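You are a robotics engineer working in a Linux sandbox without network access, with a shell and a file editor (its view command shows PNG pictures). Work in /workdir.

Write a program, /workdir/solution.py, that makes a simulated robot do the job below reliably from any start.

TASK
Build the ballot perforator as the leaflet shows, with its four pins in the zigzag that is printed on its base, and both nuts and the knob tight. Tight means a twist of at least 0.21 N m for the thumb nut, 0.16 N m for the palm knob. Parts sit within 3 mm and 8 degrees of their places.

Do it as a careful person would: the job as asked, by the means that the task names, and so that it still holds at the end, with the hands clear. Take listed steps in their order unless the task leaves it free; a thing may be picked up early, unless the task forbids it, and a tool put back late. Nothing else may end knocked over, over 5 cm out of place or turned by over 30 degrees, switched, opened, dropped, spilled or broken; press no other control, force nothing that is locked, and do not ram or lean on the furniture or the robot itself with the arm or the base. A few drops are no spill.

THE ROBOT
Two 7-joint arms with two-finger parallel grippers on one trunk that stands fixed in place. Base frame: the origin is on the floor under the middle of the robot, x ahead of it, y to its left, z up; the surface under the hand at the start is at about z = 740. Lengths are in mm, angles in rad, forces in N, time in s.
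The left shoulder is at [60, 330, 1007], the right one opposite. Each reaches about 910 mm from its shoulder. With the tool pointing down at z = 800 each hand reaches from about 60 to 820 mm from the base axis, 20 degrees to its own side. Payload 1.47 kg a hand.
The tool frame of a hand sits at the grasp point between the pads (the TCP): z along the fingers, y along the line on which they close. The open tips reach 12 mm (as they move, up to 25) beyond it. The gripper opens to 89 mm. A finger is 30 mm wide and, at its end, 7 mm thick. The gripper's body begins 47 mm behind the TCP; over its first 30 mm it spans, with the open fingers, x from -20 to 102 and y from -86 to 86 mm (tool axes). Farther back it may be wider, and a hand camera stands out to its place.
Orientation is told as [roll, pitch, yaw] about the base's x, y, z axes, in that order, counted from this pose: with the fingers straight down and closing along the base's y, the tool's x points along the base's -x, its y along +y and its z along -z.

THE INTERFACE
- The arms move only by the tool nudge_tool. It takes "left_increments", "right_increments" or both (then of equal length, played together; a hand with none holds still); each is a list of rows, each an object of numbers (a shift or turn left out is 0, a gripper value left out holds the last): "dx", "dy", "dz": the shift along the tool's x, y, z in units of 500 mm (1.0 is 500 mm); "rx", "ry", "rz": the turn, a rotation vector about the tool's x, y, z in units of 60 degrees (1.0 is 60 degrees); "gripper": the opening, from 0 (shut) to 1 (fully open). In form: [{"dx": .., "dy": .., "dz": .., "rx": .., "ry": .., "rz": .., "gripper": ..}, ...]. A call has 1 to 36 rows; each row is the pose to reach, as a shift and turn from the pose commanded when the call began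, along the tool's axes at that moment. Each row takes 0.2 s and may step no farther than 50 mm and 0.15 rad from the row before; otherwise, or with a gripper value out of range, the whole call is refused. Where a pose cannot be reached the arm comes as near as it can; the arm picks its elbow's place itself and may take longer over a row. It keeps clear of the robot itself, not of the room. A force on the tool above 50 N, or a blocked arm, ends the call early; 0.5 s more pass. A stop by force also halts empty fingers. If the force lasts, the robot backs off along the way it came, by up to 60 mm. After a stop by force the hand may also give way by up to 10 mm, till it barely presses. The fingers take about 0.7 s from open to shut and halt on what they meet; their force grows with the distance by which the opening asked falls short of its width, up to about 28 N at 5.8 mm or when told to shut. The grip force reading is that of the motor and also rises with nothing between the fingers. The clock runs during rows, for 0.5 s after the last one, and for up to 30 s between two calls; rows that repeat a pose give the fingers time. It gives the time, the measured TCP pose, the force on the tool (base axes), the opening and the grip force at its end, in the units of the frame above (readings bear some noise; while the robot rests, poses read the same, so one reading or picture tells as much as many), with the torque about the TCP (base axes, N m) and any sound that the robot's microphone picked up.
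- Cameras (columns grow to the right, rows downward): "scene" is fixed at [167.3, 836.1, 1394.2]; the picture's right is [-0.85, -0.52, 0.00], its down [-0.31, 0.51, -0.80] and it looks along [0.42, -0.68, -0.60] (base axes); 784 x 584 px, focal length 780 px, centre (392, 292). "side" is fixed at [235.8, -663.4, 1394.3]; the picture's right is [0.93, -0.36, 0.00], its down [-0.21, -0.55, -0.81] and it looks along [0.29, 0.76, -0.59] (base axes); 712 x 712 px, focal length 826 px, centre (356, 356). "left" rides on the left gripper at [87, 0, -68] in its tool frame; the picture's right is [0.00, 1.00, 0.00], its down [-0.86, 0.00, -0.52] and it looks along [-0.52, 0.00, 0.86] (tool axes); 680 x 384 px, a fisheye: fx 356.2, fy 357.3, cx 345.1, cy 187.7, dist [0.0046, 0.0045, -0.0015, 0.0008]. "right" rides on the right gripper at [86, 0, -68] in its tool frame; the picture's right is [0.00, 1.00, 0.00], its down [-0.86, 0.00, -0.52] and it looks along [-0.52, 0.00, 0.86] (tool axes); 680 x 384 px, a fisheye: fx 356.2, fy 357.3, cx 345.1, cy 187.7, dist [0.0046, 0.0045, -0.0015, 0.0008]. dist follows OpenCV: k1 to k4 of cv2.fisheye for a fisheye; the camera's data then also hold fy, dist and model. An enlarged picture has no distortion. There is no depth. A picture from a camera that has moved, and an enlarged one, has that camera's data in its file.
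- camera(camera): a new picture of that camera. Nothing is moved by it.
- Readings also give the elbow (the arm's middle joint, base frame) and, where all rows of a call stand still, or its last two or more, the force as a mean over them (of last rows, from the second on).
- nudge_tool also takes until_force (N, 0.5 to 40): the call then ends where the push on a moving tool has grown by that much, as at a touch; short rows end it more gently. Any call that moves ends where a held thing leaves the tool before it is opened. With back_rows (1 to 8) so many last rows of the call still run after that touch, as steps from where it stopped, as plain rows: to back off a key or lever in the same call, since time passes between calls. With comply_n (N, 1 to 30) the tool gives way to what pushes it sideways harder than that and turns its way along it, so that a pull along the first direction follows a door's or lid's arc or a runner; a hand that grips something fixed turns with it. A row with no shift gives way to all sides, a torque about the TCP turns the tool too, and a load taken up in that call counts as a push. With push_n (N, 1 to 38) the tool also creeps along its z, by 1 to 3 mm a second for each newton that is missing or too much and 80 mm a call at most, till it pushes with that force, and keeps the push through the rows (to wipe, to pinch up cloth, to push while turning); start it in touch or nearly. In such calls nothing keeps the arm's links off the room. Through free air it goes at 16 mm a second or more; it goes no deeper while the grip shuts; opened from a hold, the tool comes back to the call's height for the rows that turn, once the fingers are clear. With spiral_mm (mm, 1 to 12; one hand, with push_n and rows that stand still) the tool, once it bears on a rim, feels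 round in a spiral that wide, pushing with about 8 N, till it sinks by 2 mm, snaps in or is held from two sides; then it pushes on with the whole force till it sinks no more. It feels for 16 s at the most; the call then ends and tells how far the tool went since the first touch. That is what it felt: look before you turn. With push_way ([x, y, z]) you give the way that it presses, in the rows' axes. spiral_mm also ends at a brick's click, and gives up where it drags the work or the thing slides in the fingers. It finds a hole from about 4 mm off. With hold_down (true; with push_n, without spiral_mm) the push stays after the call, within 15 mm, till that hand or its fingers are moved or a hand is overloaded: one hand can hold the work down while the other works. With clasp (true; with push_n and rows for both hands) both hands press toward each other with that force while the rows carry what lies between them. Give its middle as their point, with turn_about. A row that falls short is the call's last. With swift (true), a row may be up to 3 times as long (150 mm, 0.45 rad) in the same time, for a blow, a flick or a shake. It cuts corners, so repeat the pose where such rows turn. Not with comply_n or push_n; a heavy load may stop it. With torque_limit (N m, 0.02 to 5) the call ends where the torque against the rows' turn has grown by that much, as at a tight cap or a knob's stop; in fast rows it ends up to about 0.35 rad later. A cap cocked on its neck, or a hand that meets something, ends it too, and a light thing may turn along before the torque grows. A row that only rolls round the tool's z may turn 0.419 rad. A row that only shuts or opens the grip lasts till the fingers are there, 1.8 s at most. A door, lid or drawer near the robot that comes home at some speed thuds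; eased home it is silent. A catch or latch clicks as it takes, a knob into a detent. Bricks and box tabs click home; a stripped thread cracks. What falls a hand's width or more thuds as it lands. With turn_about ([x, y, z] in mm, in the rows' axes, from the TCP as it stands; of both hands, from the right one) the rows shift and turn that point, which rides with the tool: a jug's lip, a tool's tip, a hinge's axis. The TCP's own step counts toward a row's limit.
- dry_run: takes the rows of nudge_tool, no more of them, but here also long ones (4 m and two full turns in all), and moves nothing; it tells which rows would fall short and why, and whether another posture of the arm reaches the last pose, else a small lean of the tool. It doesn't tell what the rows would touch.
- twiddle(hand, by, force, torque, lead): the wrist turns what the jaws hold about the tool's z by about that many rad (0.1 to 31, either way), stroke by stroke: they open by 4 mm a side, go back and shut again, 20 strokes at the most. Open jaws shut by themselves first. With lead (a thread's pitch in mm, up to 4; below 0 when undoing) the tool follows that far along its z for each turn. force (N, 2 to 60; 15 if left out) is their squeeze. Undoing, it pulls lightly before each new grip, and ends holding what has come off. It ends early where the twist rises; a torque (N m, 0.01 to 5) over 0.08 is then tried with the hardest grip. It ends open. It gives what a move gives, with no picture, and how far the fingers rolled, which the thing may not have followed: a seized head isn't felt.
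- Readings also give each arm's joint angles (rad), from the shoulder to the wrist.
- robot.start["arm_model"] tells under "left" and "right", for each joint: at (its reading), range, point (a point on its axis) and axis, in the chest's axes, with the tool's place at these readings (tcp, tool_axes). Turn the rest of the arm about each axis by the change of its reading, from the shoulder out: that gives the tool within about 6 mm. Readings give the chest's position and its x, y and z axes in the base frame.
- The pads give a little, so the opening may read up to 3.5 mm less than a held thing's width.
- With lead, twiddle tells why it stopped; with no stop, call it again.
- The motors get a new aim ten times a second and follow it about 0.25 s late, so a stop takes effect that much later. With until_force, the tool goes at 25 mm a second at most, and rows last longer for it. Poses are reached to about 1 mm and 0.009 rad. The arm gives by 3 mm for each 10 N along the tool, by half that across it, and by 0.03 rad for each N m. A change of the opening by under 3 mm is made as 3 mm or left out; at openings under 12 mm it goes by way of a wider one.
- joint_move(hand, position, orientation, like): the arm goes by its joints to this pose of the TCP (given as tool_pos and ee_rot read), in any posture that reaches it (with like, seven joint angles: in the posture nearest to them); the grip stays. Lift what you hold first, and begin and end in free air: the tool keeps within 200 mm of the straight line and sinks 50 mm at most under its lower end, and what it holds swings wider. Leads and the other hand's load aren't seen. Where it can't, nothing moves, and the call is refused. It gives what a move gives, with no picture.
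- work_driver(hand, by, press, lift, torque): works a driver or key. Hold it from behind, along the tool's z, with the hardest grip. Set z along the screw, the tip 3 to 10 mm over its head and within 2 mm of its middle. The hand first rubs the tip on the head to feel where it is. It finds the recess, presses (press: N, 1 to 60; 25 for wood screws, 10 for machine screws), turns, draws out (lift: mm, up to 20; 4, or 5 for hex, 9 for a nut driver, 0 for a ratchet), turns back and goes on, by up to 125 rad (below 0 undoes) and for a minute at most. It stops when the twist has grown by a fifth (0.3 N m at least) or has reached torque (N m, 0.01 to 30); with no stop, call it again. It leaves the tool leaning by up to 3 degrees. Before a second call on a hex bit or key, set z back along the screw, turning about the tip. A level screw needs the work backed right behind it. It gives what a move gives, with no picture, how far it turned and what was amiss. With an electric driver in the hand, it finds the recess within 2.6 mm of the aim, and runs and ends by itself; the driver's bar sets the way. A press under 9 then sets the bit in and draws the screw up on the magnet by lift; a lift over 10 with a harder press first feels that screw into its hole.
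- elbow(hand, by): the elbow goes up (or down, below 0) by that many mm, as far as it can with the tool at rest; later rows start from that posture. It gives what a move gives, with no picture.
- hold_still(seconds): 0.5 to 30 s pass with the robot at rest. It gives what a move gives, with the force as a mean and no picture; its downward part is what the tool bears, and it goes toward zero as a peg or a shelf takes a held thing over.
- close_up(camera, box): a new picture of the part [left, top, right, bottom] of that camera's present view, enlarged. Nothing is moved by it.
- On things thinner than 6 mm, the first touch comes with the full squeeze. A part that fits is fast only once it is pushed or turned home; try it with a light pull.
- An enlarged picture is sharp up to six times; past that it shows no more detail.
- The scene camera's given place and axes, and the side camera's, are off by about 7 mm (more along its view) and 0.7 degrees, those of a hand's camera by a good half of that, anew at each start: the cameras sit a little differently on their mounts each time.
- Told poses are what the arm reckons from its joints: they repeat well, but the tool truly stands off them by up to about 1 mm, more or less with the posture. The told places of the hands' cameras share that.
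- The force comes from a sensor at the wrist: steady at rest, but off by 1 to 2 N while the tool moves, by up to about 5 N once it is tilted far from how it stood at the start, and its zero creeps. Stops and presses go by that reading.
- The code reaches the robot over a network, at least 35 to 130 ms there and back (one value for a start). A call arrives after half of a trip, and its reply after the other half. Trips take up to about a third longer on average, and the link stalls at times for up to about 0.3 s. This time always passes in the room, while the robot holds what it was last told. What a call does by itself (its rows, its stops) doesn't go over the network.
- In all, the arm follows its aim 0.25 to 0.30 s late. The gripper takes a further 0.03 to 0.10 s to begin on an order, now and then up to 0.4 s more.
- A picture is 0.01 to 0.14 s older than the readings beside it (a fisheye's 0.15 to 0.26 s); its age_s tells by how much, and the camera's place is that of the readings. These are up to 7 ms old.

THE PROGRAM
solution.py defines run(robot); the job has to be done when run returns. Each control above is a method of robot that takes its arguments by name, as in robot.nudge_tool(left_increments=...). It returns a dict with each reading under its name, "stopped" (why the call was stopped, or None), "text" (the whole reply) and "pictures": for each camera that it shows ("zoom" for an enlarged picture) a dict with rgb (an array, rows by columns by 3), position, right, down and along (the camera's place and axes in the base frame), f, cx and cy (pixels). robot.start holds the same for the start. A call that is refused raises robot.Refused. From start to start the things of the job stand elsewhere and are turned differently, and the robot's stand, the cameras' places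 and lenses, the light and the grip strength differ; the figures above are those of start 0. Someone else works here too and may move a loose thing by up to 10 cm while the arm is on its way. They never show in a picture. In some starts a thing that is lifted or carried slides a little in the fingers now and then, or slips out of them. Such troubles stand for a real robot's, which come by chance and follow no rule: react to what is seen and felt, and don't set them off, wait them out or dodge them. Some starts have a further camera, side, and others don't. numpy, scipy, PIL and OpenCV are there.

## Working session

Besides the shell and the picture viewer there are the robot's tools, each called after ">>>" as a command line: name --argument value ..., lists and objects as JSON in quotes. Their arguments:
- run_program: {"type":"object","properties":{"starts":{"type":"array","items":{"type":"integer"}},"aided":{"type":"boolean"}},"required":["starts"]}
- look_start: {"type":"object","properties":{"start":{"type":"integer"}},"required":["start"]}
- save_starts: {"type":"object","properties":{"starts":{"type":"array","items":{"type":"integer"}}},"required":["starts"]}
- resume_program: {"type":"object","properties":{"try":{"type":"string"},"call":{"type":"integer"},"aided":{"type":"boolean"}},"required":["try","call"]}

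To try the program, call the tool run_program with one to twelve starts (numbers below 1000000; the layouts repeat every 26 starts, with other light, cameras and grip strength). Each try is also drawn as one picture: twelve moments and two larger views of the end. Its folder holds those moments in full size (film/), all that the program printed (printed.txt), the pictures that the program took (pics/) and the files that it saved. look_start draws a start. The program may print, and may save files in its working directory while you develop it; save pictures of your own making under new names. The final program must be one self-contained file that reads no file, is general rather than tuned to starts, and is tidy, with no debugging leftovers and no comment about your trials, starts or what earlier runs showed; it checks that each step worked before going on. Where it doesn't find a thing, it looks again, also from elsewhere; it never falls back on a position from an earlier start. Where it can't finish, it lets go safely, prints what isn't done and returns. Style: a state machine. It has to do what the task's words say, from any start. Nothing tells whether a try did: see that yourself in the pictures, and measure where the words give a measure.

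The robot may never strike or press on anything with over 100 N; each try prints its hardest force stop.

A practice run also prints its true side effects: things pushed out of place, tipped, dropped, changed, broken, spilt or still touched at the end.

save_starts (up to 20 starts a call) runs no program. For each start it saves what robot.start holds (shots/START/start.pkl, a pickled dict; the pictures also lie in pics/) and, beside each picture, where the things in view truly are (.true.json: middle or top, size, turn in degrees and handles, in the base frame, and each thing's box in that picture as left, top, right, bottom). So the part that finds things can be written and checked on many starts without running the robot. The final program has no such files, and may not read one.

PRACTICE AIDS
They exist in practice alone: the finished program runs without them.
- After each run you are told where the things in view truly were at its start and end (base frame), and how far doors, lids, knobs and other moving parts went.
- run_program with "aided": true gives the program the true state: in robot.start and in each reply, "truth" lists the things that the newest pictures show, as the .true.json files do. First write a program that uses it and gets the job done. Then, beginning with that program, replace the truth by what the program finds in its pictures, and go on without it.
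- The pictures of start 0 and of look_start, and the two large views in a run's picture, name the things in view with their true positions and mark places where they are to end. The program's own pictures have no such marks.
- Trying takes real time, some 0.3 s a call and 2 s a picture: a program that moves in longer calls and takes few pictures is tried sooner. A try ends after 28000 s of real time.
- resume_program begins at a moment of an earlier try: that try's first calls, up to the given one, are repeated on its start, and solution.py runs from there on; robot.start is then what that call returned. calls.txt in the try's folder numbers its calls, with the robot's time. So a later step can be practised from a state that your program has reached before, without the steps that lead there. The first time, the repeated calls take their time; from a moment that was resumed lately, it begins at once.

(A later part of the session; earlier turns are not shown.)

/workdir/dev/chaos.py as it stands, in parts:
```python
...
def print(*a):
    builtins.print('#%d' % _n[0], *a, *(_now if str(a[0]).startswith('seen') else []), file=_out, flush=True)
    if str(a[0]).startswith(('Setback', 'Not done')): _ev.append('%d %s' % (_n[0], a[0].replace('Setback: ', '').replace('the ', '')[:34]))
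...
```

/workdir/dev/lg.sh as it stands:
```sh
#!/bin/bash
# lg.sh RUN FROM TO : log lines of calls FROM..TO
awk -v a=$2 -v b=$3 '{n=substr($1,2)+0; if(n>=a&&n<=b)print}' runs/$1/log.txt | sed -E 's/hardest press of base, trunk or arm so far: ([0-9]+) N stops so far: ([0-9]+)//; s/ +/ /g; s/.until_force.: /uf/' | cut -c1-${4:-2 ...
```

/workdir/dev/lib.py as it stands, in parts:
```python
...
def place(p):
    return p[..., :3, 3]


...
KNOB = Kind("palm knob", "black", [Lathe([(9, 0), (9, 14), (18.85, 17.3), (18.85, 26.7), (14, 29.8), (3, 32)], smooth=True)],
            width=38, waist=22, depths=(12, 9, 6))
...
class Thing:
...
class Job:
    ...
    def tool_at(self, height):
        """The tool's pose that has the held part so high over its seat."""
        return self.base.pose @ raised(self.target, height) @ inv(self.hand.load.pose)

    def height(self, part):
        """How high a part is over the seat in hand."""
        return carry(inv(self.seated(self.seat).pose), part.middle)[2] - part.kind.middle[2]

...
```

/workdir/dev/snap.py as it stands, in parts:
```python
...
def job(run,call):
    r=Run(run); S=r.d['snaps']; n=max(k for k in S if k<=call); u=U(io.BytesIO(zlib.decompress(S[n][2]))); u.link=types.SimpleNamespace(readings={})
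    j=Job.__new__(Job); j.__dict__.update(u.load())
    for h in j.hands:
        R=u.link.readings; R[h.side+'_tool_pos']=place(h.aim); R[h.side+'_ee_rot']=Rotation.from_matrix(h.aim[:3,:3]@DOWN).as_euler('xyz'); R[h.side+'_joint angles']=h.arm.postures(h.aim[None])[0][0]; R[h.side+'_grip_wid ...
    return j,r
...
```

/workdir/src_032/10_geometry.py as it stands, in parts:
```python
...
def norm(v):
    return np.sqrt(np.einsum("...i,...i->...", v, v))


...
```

```bash
cd /workdir && dev/lg.sh 034_start20042 1173 1200 170 | grep -v "^#[0-9]* [a-z_]*$" | cut -c1-130; echo ...; dev/lg.sh 034_start20042 1223 1240 330; grep -n "limit" runs/034_start20042/log.txt | grep -v torque_limit | cut -c1-100
```

```text
#1173 HUNT palm knob 0.83 [576.55 104.48 844. ] tilt 0
#1173 PART palm knob [577. 104. 844.] left cost 0.1 pitch/roll [-0. -0.]
#1174 l nudge 1 p 590.7 118.9 945.0 F -0.1 -0.8 -0.7 w 49.5 0.0
#1175 l nudge 4 p 576.7 104.6 916.9 F -0.1 -1.0 0.3 w 49.5 0.1
#1176 fit palm knob q 0.80 [ 0.13 -0.22 0.01] [ 0. 0. -0.]
#1177 l nudge 1 p 577.2 104.5 902.2 F -0.4 -1.0 -0.4 w 49.5 0.1
#1178 l nudge 8 {uf6} p 576.8 104.1 865.3 F 0.0 -1.1 -0.2 w 49.5 0.1
#1179 l nudge 4 {uf4} p 576.6 104.1 862.0 F 0.0 -0.8 -0.3 w 49.5 0.1
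#1180 l nudge 1 p 576.6 104.1 862.2 F 0.1 -0.9 0.0 w 37.5 27.4
#1181 l nudge 3 p 576.1 104.4 896.4 F -0.4 -1.0 -0.8 w 37.5 28.2
#1182 fit palm knob q 0.75 [-0.46 -0.09 -0.54] [-0.15 -1.22 -0. ]
#1183 l nudge 3 p 584.4 134.4 904.1 F 0.3 -1.1 -0.1 w 37.5 27.9
#1184 fit press plate q 0.80 [ 1.09 -0.17 -0.31] [-0. 0.01 0.05]
#1185 l nudge 1 p 584.3 134.1 889.8 F -0.4 -0.7 -0.6 w 37.5 28.1
#1186 fit palm knob q 0.76 [-0.03 -0.16 0.02] [-0.15 -0.11 -0. ]
#1187 l nudge 8 {uf6} p 584.5 134.3 874.2 F -0.2 -1.1 -0.4 w 37.5 27.8
#1188 l nudge 7 p 583.7 134.4 868.4 F -2.6 -0.4 0.2 w 37.5 27.9
#1189 l nudge 4 p 583.7 134.4 868.4 F -2.4 0.4 0.5 w 37.5 27.7
#1190 l nudge 4 p 583.7 134.4 868.4 F -2.5 0.4 0.5 w 37.5 27.3
#1191 l nudge 4 p 583.8 134.4 868.4 F -4.1 0.0 1.2 w 37.5 27.5
#1192 l nudge 4 p 583.8 134.4 868.4 F -4.1 0.0 1.1 w 37.5 28.5
#1193 l nudge 4 p 583.7 134.4 868.4 F -2.6 -1.5 0.3 w 37.5 27.5
#1194 l nudge 4 p 583.8 134.4 868.4 F -2.7 -1.5 0.2 w 37.5 27.7
#1195 l nudge 4 p 583.7 134.4 868.4 F -0.5 -1.2 -0.4 w 37.5 28.0
#1196 l nudge 4 p 583.7 134.4 868.4 F -0.5 -1.1 -0.4 w 37.5 27.5
#1197 l nudge 4 p 583.7 134.4 868.4 F -0.4 -1.1 -0.3 w 37.5 27.5
#1198 l nudge 4 p 583.7 134.4 868.4 F -2.0 0.5 0.2 w 37.5 27.7
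#1199 l nudge 4 p 583.8 134.4 868.4 F -3.9 1.9 1.0 w 37.5 27.7
#1200 l nudge 4 p 583.8 134.4 868.4 F -5.7 1.6 1.6 w 37.5 27.9
...
#1223 l nudge 4 p 583.7 133.9 868.3 F -0.4 2.6 0.9 w 37.5 28.3
#1224 l nudge 5 p 583.5 132.2 889.7 F -0.5 -0.5 -0.4 w 37.5 28.3
#1224 Setback: the palm knob does not go in.
#1224 recover
#1224 inspect
#1225 fit palm knob q 0.75 [ 0.05 -0.09 0.09] [-0.11 -1.65 -0.01]
#1225 align
#1226 l nudge 2 p 583.8 132.5 932.7 F -0.4 -1.3 -0.6 w 37.5 28.2
#1227 l joint p 611.4 124.3 1327.7 F 0.0 -1.1 -0.7 w 37.5 28.8
#1228 l joint p 386.7 245.0 1679.6 F -1.1 -1.6 0.3 w 37.2 27.5
#1229 l joint p 566.0 142.1 1638.0 F -0.7 -2.4 0.4 w 37.2 27.7
#1230 l joint p 793.5 61.7 1161.2 F 0.3 -1.1 -0.4 w 37.2 27.9
#1231 l joint p 752.4 86.3 798.5 F -1.7 -0.2 5.9 w 37.2 27.9 stopped (left hand): the force on the tool passed its limit at 207 N (the readings are from after the stop); the commanded pose is now the measured one
#1231 Setback: the left arm was stopped on its way.
#1231 recover
#1232 l nudge 9 {uf15} p 751.9 85.8 836.2 F 0.2 -0.7 -0.5 w 37.2 27.4
#1232 inspect
#1233 fit palm knob q 0.72 [-0.53 -0.1 -0.97] [-0.17 -5.43 -0.03]
#1233 set_down
#1234 l nudge 3 p 750.7 86.5 932.9 F -0.2 -0.7 -1.5 w 37.2 28.0
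#1235 l nudge 1 p 752.6 86.0 940.9 F -0.3 -1.2 -0.5 w 37.2 27.4
#1236 l joint p 429.6 58.7 927.8 F -0.1 -0.8 -0.5 w 37.2 28.1
#1237 l nudge 3 p 430.2 58.1 828.3 F 0.0 -0.5 -0.1 w 37.2 28.1
#1238 l nudge 11 {uf6} p 430.0 58.4 776.7 F -0.2 -0.3 -0.6 w 37.2 27.8
#1239 l nudge 7 {uf3} p 429.9 58.2 773.6 F 0.2 -0.8 0.2 w 37.2 27.3 stopped in row 6 (left hand): FORCE
#1240 l nudge 1 p 429.9 58.3 773.6 F 0.3 -1.0 -0.4 w 46.8 0.0
1406:#1231     l joint   p 752.4 86.3 798.5 F -1.7 -0.2 5.9 w 37.2 27.9 stopped (left hand): the for
1471:#1297     l joint   p 754.4 102.8 799.5 F -3.0 1.8 11.1 w 37.5 27.8 stopped (left hand): the fo
```

```bash
cd /workdir/dev && python - <<'EOF'
from snap import *
j,r=job('034_start20042',1186); h=j.hand
print(place(j.base.pose),place(j.target),j.seat.at,j.seat.lead_in,place(h.load.pose),place(h.aim),[place(j.tool_at(x)) for x in (26,13,8)])
print(j.height(Thing(KNOB,j.tool_at(8)@h.load.pose)))
print([ (n,v[0]) for n,v in r.d['snaps'].items() if 1222<n<1233])
EOF
cd ..; dev/lg.sh 034_start20042 1253 1262 100 | grep -v "^#[0-9]* [a-z_]*$"; grep -h "does not go in" runs/02[678]*/log.txt runs/03[02]*/log.txt | cut -d' ' -f4- | sort | uniq -c; sed -n 1,84p src/20_arm.py
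```

```text
[584.26 134.58 733.19] [-0. -0. 88.] (0, 0, 88) 11 [-0.82 -0.12 33.66] [584.52 134.35 890.15] [array([584.58, 134.38, 890.17]), array([584.58, 134.4 , 876.46]), array([584.58, 134.41, 871.19])]
11.321775897738917
[(1224, 'recover'), (1225, 'align'), (1231, 'recover'), (1232, 'inspect')]
#1254 l joint p 596.1 325.1 1132.2 F 0.2 -1.5 0.4 w 88.8 0.0
#1255 l joint p 415.7 316.4 986.5 F 0.6 -1.2 0.6 w 88.8 0.0
#1257 l nudge 6 p 416.0 117.3 986.3 F 0.6 -1.5 0.6 w 88.8 0.1
#1259 l joint p 608.5 43.3 1115.9 F -0.4 -1.8 0.6 w 88.8 0.1
#1260 l joint p 585.2 117.2 986.6 F 0.6 -0.4 0.4 w 88.8 0.1
#1262 l nudge 5 p 735.2 116.2 986.8 F 0.4 -1.0 0.5 w 88.8 0.1
      1 die plate does not go in.
      2 marking pin does not go in.
# ---------------------------------------------------------------------------------------------- kinematics

def angle_about(axis, a, b):
    return np.arctan2(np.cross(a, b) @ axis, np.sum(a * b, -1) - (a @ axis) * (b @ axis))


def two_angles(first, second, a, b, branch):
    """Angles about two square axes, the second one applied first, that take vector a to vector b."""
    u, v = np.broadcast_arrays(b @ first, a @ second)
    rest = np.sum(b * b, -1) - u * u - v * v
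    middle = (u[:, None] * first + v[:, None] * second
              + (branch * np.sqrt(np.maximum(rest, 0)))[:, None] * np.cross(first, second))
    return angle_about(first, middle, b), angle_about(second, a, middle), rest >= 0


class Kinematics:
    """One arm, from the robot's own description of its joints."""

    ROLLS = np.arange(-2.9, 2.91, 0.05)

    def __init__(self, model, chest):
        self.at, self.limits = np.array(model["at"]), np.array(model["range"])
        self.points = carry(chest, model["point"])
        self.axes = unit(np.array(model["axis"]) @ chest[:3, :3].T)
        self.tool = chest @ pose(model["tcp"], np.array(model["tool_axes"]).T)
        self.shoulder, self.wrist = self.points[1], self.points[5]
        upper, fore = self.shoulder - self.points[3], self.wrist - self.points[3]
        self.upper, self.fore = norm(upper), norm(fore)
        self.straight = wrap(self.at[3] + angle_about(self.axes[3], fore, -upper))
        self.clockwise = np.sign(self.axes[6] @ self.tool[:3, 2])  # the sense of the last joint, looking along the tool
        self.shunned = []  # postures that the robot has refused

    def link(self, joint, angle):
        return spin(self.axes[joint], angle - self.at[joint], self.points[joint])

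    def forward(self, q):
        """Tool poses of postures, with the places of elbow, wrist and the wrist's housing, which stands to one side."""
        frames = list(itertools.accumulate((self.link(j, q[..., j]) for j in range(7)), np.matmul))
        return (frames[6] @ self.tool, carry(frames[2], self.points[3]), carry(frames[3], self.wrist),
                carry(frames[4], self.wrist + 50 * self.axes[5]))

    def solutions(self, tools):
        """All postures (sampled over the last joint) that reach the tool poses, and whose pose each one is."""
        hand = (tools @ inv(self.tool))[:, None] @ inv(self.link(6, self.ROLLS))
        reach = norm(carry(hand, self.wrist) - self.shoulder)
        bend = (reach ** 2 - self.upper ** 2 - self.fore ** 2) / (2 * self.upper * self.fore)
        index, roll = np.nonzero((bend < np.cos(0.16)) & (bend > -0.9))
        index, roll, branch = np.tile(index, 2), np.tile(roll, 2), np.repeat([1.0, -1.0], len(index))
        hand, q4 = hand[index, roll], self.straight + np.arccos(bend[index, roll])
        elbow = self.link(3, q4)
        d5, d6, ok = two_angles(self.axes[4], self.axes[5], carry(inv(hand), self.shoulder) - self.wrist,
                                carry(inv(elbow), self.shoulder) - self.wrist, branch)
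        index, roll, hand, elbow, q4, d5, d6 = (a[ok] for a in (index, roll, hand, elbow, q4, d5, d6))
        outer = elbow[:, :3, :3] @ turn(self.axes[4], d5) @ turn(self.axes[5], d6)
        ball = hand[:, :3, :3] @ np.swapaxes(outer, 1, 2)
        postures = []
        for side in (1.0, -1.0):
            d1, d2, _ = two_angles(self.axes[0], self.axes[1], self.axes[2], ball @ self.axes[2], side)
            rest = np.swapaxes(turn(self.axes[0], d1) @ turn(self.axes[1], d2), 1, 2) @ ball
            d3 = angle_about(self.axes[2], self.axes[3], rest @ self.axes[3])
            postures.append(self.at + np.stack([d1, d2, d3, q4 - self.at[3], d5, d6, self.ROLLS[roll] - self.at[6]], 1))
        return wrap(np.concatenate(postures)), np.tile(index, 2)

    def strain(self, q):
        """How awkward postures are: infinite near a joint's limit, low with the elbow up and bent."""
        margin = np.minimum(q - self.limits[:, 0], self.limits[:, 1] - q)
        cost = (0.6 * q[..., 2] ** 2 + 0.15 * q[..., 4] ** 2 + 6 * np.sum(np.maximum(0.5 - margin, 0) ** 2, -1)
                + 5 * np.maximum(self.straight + 0.6 - q[..., 3], 0) ** 2 + 4 * np.maximum(q[..., 5] - 2.1, 0) ** 2
                + 6 * np.maximum(q[..., 3] - 2.3, 0) ** 2 + 0.5 * np.exp(-(q[..., 5] / 0.25) ** 2)
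                + sum(4 * np.exp(-norm(q - posture) ** 2) for posture in self.shunned))
        return np.where((margin.min(-1) > 0.12) & (np.abs(q[..., 2]) < 1.9) & (q[..., 5] < 2.6), cost, np.inf)

    def postures(self, tools, near=None, pull=0.0):
        """The best posture for each tool pose and its cost (infinite where there is none)."""
        q, index = self.solutions(tools)
        cost = self.strain(q)
        if near is not None:
            cost = cost + pull * np.sum((q - np.broadcast_to(near, (len(tools), 7))[index]) ** 2, 1)
        best, least = np.zeros((len(tools), 7)), np.full(len(tools), np.inf)
        order = np.argsort(-cost)
        best[index[order]], least[index[order]] = q[order], cost[order]
        return best, least
```

```bash
cd /workdir/dev; grep -n "^def inv" -A6 ../src/10_geometry.py; python - <<'EOF'
import glob,pickle,numpy as np
for d in sorted(glob.glob('/workdir/runs/0[23]*/dbg.pkl')):
    if d[14:17]<'028': continue
    D=pickle.load(open(d,'rb')); b=[p for n,p in D['things'] if n=='base'][0]
    print(d.split('/')[3].replace('_start',':'),'%.0e'%np.abs(b[:3,:3].T@b[:3,:3]-np.eye(3)).max(),'tilt %.1f'%np.degrees(np.arccos(min(1,b[2,2]/np.linalg.norm(b[:3,2])))),'z %.1f'%b[2,3],end=' | ')
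EOF
```

```text
41:def inv(p):
42-    rotation = np.swapaxes(p[..., :3, :3], -1, -2)
43-    return pose(-np.einsum("...ij,...j->...i", rotation, p[..., :3, 3]), rotation)
44-
45-
46-def carry(p, points):
47-    """Points given in the frame of a pose (or of a stack of poses), in the outer frame."""
028:18 2e-09 tilt 0.1 z 740.1 | 028:28 4e-10 tilt 0.0 z 739.2 | 028:29 1e-09 tilt 0.1 z 739.3 | 028:32 2e-09 tilt 0.2 z 739.6 | 028:36 7e-10 tilt 0.0 z 739.2 | 028:37 1e-09 tilt 0.3 z 740.5 | 028:43 5e-10 tilt 0.1 z 738.8 | 028:51 1e-09 tilt 0.1 z 738.6 | 030:2011 2e-09 tilt 0.1 z 739.9 | 030:5050 7e-10 tilt 0.2 z 739.3 | 030:6065 2e-09 tilt 0.2 z 739.9 | 030:9009 1e-09 tilt 0.2 z 740.2 | 030:9010 4e-10 tilt 0.1 z 739.4 | 030:9015 4e-10 tilt 0.2 z 738.5 | 030:9016 6e-10 tilt 0.1 z 738.8 | 030:9019 3e-09 tilt 0.1 z 739.2 | 032:10012 2e-09 tilt 0.2 z 739.2 | 032:11011 2e-08 tilt 0.3 z 739.6 | 032:11012 2e-09 tilt 0.1 z 739.3 | 032:11013 2e-09 tilt 0.1 z 740.1 | 032:11019 2e-08 tilt 0.2 z 739.4 | 032:11020 3e-08 tilt 0.0 z 738.9 | 032:11022 2e-07 tilt 0.1 z 739.4 | 032:11023 2e-08 tilt 0.2 z 739.3 | 034:20020 2e-12 tilt 0.1 z 739.6 | 034:20021 2e-06 tilt 0.2 z 740.7 | 034:20024 7e-01 tilt 0.2 z 739.6 | 034:20027 6e-12 tilt 0.1 z 739.3 | 034:20032 2e-02 tilt 0.2 z 739.9 | 034:20034 3e-05 tilt 0.2 z 739.2 | 034:20040 5e-06 tilt 0.1 z 740.8 | 034:20042 1e-15 tilt 0.0 z 739.6 | 
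```

```bash
cd /workdir && dev/lg.sh 034_start20021 436 476 125 | grep -vE "^#[0-9]* (choose|approach|pick)$"; echo ...; dev/lg.sh 034_start20021 560 592 125 | grep -v "^#[0-9]* [a-z_]*$"
```

```text
#436 l nudge 4 p 394.5 -56.1 918.0 F 0.0 0.9 -1.9 w 52.1 24.3
#437 l joint p 590.7 181.2 919.3 F -0.5 0.6 -1.8 w 52.1 23.9
#438 l nudge 1 p 590.8 180.6 900.4 F -0.5 0.8 -1.4 w 52.1 23.6
#439 fit base q 0.70 [-0.88 -0.58 -0.7 ] [-0.11 -0.04 -0.28]
#440 l nudge 3 p 513.9 115.5 883.9 F -0.4 1.0 -2.0 w 52.1 23.7
#441 fit pin plate q 0.58 [-0.09 0.22 0.02] [ 0.06 -0.02 0.08]
#441 insert
#442 l nudge 8 {uf6} p 514.2 115.0 869.9 F -0.2 0.5 -1.7 w 52.1 23.8
#443 l nudge 7 p 514.7 114.8 867.3 F -1.5 1.3 2.7 w 52.1 23.7
#444 l nudge 4 p 514.5 114.8 867.5 F 0.7 0.2 2.5 w 52.1 23.9
#445 l nudge 4 p 514.5 114.8 867.5 F 0.7 0.2 2.6 w 52.1 24.1
#446 l nudge 4 p 514.4 114.8 867.5 F 0.6 0.3 2.5 w 52.1 24.0
#447 l nudge 4 p 514.5 114.8 867.4 F 0.1 1.5 2.4 w 52.1 24.0
#448 l nudge 4 p 514.4 114.7 867.4 F 0.1 1.6 2.5 w 52.1 24.2
#449 l nudge 4 p 514.6 114.8 867.3 F -1.6 1.6 3.1 w 52.1 23.8
#450 l nudge 4 p 514.7 114.8 867.2 F -1.8 1.6 3.3 w 52.1 24.4
#451 l nudge 4 p 514.7 114.8 867.2 F -1.8 1.6 3.3 w 52.1 23.9
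#452 l nudge 4 p 514.7 114.8 867.3 F -1.1 0.1 3.0 w 52.1 24.2
#453 l nudge 4 p 514.7 114.8 867.3 F -0.9 0.2 2.8 w 52.1 23.5
#454 l nudge 4 p 513.4 115.6 866.9 F 0.5 -0.3 2.6 w 52.1 23.4
#455 l nudge 4 p 513.4 115.6 866.8 F 0.5 1.2 3.1 w 52.1 23.9
#456 l nudge 4 p 513.4 115.5 866.6 F -0.4 2.5 3.5 w 52.1 23.3
#457 l nudge 4 p 513.4 115.4 866.5 F -0.4 2.5 3.6 w 52.1 23.8
#458 l nudge 4 p 514.2 114.4 866.1 F -1.1 1.5 2.5 w 52.1 24.2
#459 l nudge 4 p 515.0 113.8 865.7 F -1.8 1.0 2.2 w 52.1 24.1
#460 l nudge 4 p 515.3 114.3 865.8 F -1.4 -0.5 2.3 w 52.1 24.1
#461 l nudge 4 p 515.6 114.3 865.7 F -1.3 -0.5 2.3 w 52.1 23.8
#462 l nudge 4 p 514.6 116.0 865.8 F 0.2 -0.6 1.8 w 52.1 23.9
#463 l nudge 4 p 513.5 116.9 865.6 F 0.1 0.2 0.8 w 52.1 24.2
#464 l nudge 4 p 512.5 116.8 865.3 F -0.2 1.3 0.2 w 52.1 24.3
#465 l nudge 4 p 512.5 116.7 865.4 F -0.4 1.3 0.0 w 52.1 24.0
#466 l nudge 4 p 512.0 115.4 865.4 F -0.7 1.1 -0.5 w 52.1 24.2
#467 l nudge 4 p 512.3 114.7 865.5 F -0.6 1.1 -0.7 w 52.1 23.9
#467 probed pin plate 46.0 [0.68 2.09] [-0.68 2.09 0. ]
#468 l nudge 8 {uf6} p 512.4 113.9 854.4 F 0.7 1.4 2.4 w 52.1 23.3
#469 l nudge 7 p 512.1 114.1 847.2 F 0.3 0.1 -0.4 w 52.1 23.5
#469 probed pin plate 28.0 [0. 0.] [0. 0. 0.]
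#470 l nudge 6 {uf5} p 512.1 114.3 826.2 F -0.6 0.8 -1.4 w 52.1 23.6 stopped in row 6 (left hand): FORCE
#471 l nudge 1 p 512.1 114.3 826.3 F -0.6 0.9 -0.2 w 60.7 0.0
#472 l nudge 3 p 511.9 114.2 903.5 F -0.6 0.6 -0.6 w 60.7 0.0
#472 verify
#473 fit pin plate q 0.37 [-2.26 -0.2 3.53] [-0.44 -3.02 -0.04]
#473 fit pin plate q 0.41 [-0.37 0.68 8.95] [-0.3 0.79 0.19]
#473 VERIFY pin plate 0.41 [-0.49 0.62 48.95]
#473 check_seat
#474 l nudge 1 p 512.0 114.2 903.0 F -0.6 0.6 -0.6 w 88.8 0.0
#475 l joint p 514.6 116.9 915.7 F -0.6 0.5 -0.9 w 88.8 0.1
...
#560 HUNT pin plate 0.55 [491.55 138.27 832.2 ] tilt 32
#560 PART pin plate [492. 138. 832.] left cost 0.1 pitch/roll [-32. -0.]
#561 l nudge 1 p 491.1 171.6 978.5 F -1.1 0.0 -1.0 w 63.7 0.0
#562 l joint p 516.6 108.5 915.1 F -1.6 0.8 -0.6 w 63.7 0.1
#563 l nudge 1 p 516.4 108.3 896.0 F -2.0 1.3 0.2 w 64.0 0.1
#564 fit pin plate q 0.62 [ 0.19 0.54 -0.27] [ 0.63 0.04 -0.04]
#565 l nudge 1 p 511.4 113.9 882.9 F -1.6 0.9 -0.5 w 63.7 0.1
#566 l nudge 8 {uf6} p 499.0 128.7 851.8 F -1.2 1.2 -0.7 w 63.7 0.0
#567 l nudge 4 {uf4} p 497.8 130.8 848.3 F -1.3 0.7 -0.6 w 63.7 0.1
#568 l nudge 1 p 497.8 130.6 848.5 F -1.4 0.7 -0.5 w 52.1 24.1
#569 l nudge 3 p 497.1 130.4 882.7 F -1.8 1.0 -2.4 w 52.1 24.0
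#570 fit pin plate q 0.59 [-0.72 0.27 0.14] [-0.05 -0.02 -0.29]
#571 l nudge 5 p 589.9 179.6 897.6 F -1.0 -0.2 -2.3 w 52.1 23.6
#572 fit base q 0.68 [-0.25 0.03 0.48] [ 0.14 -0.07 0.01]
#573 l nudge 3 p 513.8 115.9 883.5 F -0.9 0.7 -2.5 w 52.1 24.3
#574 fit pin plate q 0.57 [-0.41 0.25 0.5 ] [-0.2 -8.73 0.08]
#575 l nudge 8 {uf6} p 512.4 118.0 869.6 F -0.5 0.5 -2.8 w 52.1 24.5
#576 l nudge 7 p 512.8 117.0 867.6 F -1.6 1.1 2.9 w 52.1 23.7
#577 l nudge 4 p 512.7 116.9 867.6 F 0.4 0.0 2.0 w 52.1 23.8
#578 l nudge 4 p 512.3 117.1 867.2 F 0.5 0.0 1.8 w 52.1 24.1
#579 l nudge 4 p 512.2 117.2 867.3 F -0.8 1.6 2.5 w 52.1 23.9
#580 l nudge 4 p 512.2 117.2 867.3 F -0.7 1.5 2.5 w 52.1 23.3
#581 l nudge 4 p 512.4 117.3 867.2 F -2.1 1.6 3.0 w 52.1 23.7
#582 l nudge 4 p 512.4 117.3 867.2 F -2.2 1.5 2.9 w 52.1 23.7
#583 l nudge 4 p 512.4 117.3 867.2 F -2.0 1.5 2.9 w 52.1 23.9
#584 l nudge 4 p 513.0 117.2 866.8 F -0.7 -0.5 2.0 w 52.1 23.9
#585 l nudge 4 p 513.0 117.2 866.8 F -0.5 -0.4 1.9 w 52.1 24.0
#586 l nudge 4 p 513.0 117.3 866.8 F -0.6 -0.6 2.0 w 52.1 24.3
#587 l nudge 4 p 512.0 117.9 866.6 F -0.2 -0.8 1.7 w 52.1 23.9
#588 l nudge 4 p 511.3 118.1 866.5 F -0.4 0.9 2.4 w 52.1 24.3
#589 l nudge 4 p 511.2 117.8 866.6 F -1.0 1.8 1.8 w 52.1 23.5
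#590 l nudge 4 p 511.2 117.8 866.6 F -0.9 1.9 1.8 w 52.1 24.4
#591 l nudge 4 p 511.8 116.2 866.5 F -1.8 1.6 1.8 w 52.1 24.0
#592 l nudge 4 p 512.1 116.4 866.5 F -2.7 0.9 2.2 w 52.1 24.2
```

```bash
cd /workdir && ls && wc -l src/*.py && cat dev/build.sh && cat dev/ed.py
```

```text
dev
final_029.py
final_031.py
final_033.py
log.txt
pics
runs
shots
solution.py
src
src_027
src_028
src_029
src_030x
src_031
src_032
start0
v
    17 src/00_head.py
    85 src/10_geometry.py
    84 src/20_arm.py
   114 src/30_shapes.py
   105 src/35_parts.py
   214 src/40_vision.py
   256 src/45_finding.py
    80 src/50_ground.py
   262 src/55_hand.py
   242 src/60_plan.py
   610 src/70_job.py
  2069 total
#!/bin/bash
# builds dev/lib.py (for offline use) and, with arguments, solution.py = src + the given files
cd /workdir; cat src/*.py > dev/lib.py
if [ "$1" = final ]; then cat src/*.py | grep -v '# DBG$' > solution.py; elif [ -n "$1" ]; then cat src/*.py "$@" > solution.py; fi
def sub(f,a,b,n=1):
    f='/workdir/'+f; s=open(f).read(); assert a in s,(f,a); open(f,'w').write(s.replace(a,b) if n==0 else s.replace(a,b,n))
def cut(f,a,b,new):
    f='/workdir/'+f; s=open(f).read(); i=s.index(a); j=s.index(b,i) if b else len(s); open(f,'w').write(s[:i]+new+s[j:])
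G,A,SH,P,V,F,GR,H,PL,J=['src/'+n+'.py' for n in '10_geometry 20_arm 30_shapes 35_parts 40_vision 45_finding 50_ground 55_hand 60_plan 70_job'.split()]
```

```bash
cd /workdir && cat src/10_geometry.py
```

```text
# ---------------------------------------------------------------------------------------------- poses

X, Y, Z = np.eye(3)
DOWN = np.diag([-1.0, 1.0, -1.0])
HANDS = ("left", "right")
rad = np.radians


def norm(v):
    return np.sqrt(np.einsum("...i,...i->...", v, v))


def unit(v):
    return v / (norm(v)[..., None] + 1e-12)


def wrap(angle):
    return (angle + np.pi) % (2 * np.pi) - np.pi


def turn(axis, angle):
    """Rotation about a unit axis, for one angle or an array of them."""
    k = np.array([[0, -axis[2], axis[1]], [axis[2], 0, -axis[0]], [-axis[1], axis[0], 0]])
    a = np.asarray(angle, float)[..., None, None]
    return np.eye(3) + np.sin(a) * k + (1 - np.cos(a)) * (k @ k)


def pose(position=(0, 0, 0), rotation=np.eye(3)):
    position = np.asarray(position, float)
    out = np.zeros(np.broadcast_shapes(position.shape[:-1], rotation.shape[:-2]) + (4, 4))
    out[..., :3, :3], out[..., :3, 3], out[..., 3, 3] = rotation, position, 1
    return out


def spin(axis, angle, about=(0, 0, 0)):
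    """The pose that turns about an axis through a point."""
    rotation, about = turn(axis, angle), np.asarray(about, float)
    return pose(about - rotation @ about, rotation)


def inv(p):
    rotation = np.swapaxes(p[..., :3, :3], -1, -2)
    return pose(-np.einsum("...ij,...j->...i", rotation, p[..., :3, 3]), rotation)


def carry(p, points):
    """Points given in the frame of a pose (or of a stack of poses), in the outer frame."""
    points = np.asarray(points, float)
    return points @ np.swapaxes(p[..., :3, :3], -1, -2) + (p[..., None, :3, 3] if points.ndim > 1 else p[..., :3, 3])


def place(p):
    return p[..., :3, 3]


def raised(p, height):
    return pose(Z * height) @ p


def rotvec(p):
    return Rotation.from_matrix(p[:3, :3]).as_rotvec()


def twist(six):
    """The pose of a shift and a rotation vector."""
    return pose(six[:3], Rotation.from_rotvec(six[3:]).as_matrix())


def angle_between(a, b):
    return np.arccos(np.clip(np.sum(unit(a) * unit(b), -1), -1, 1))


def heading(v):
    return np.arctan2(v[..., 1], v[..., 0])


def swing(a, b):
    """The least rotation that takes direction a to direction b."""
    return turn(unit(np.cross(a, b)), angle_between(a, b))


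def grid(*axes):
    return np.stack(np.meshgrid(*axes, indexing="ij"), -1).reshape(-1, len(axes)).astype(float)
```

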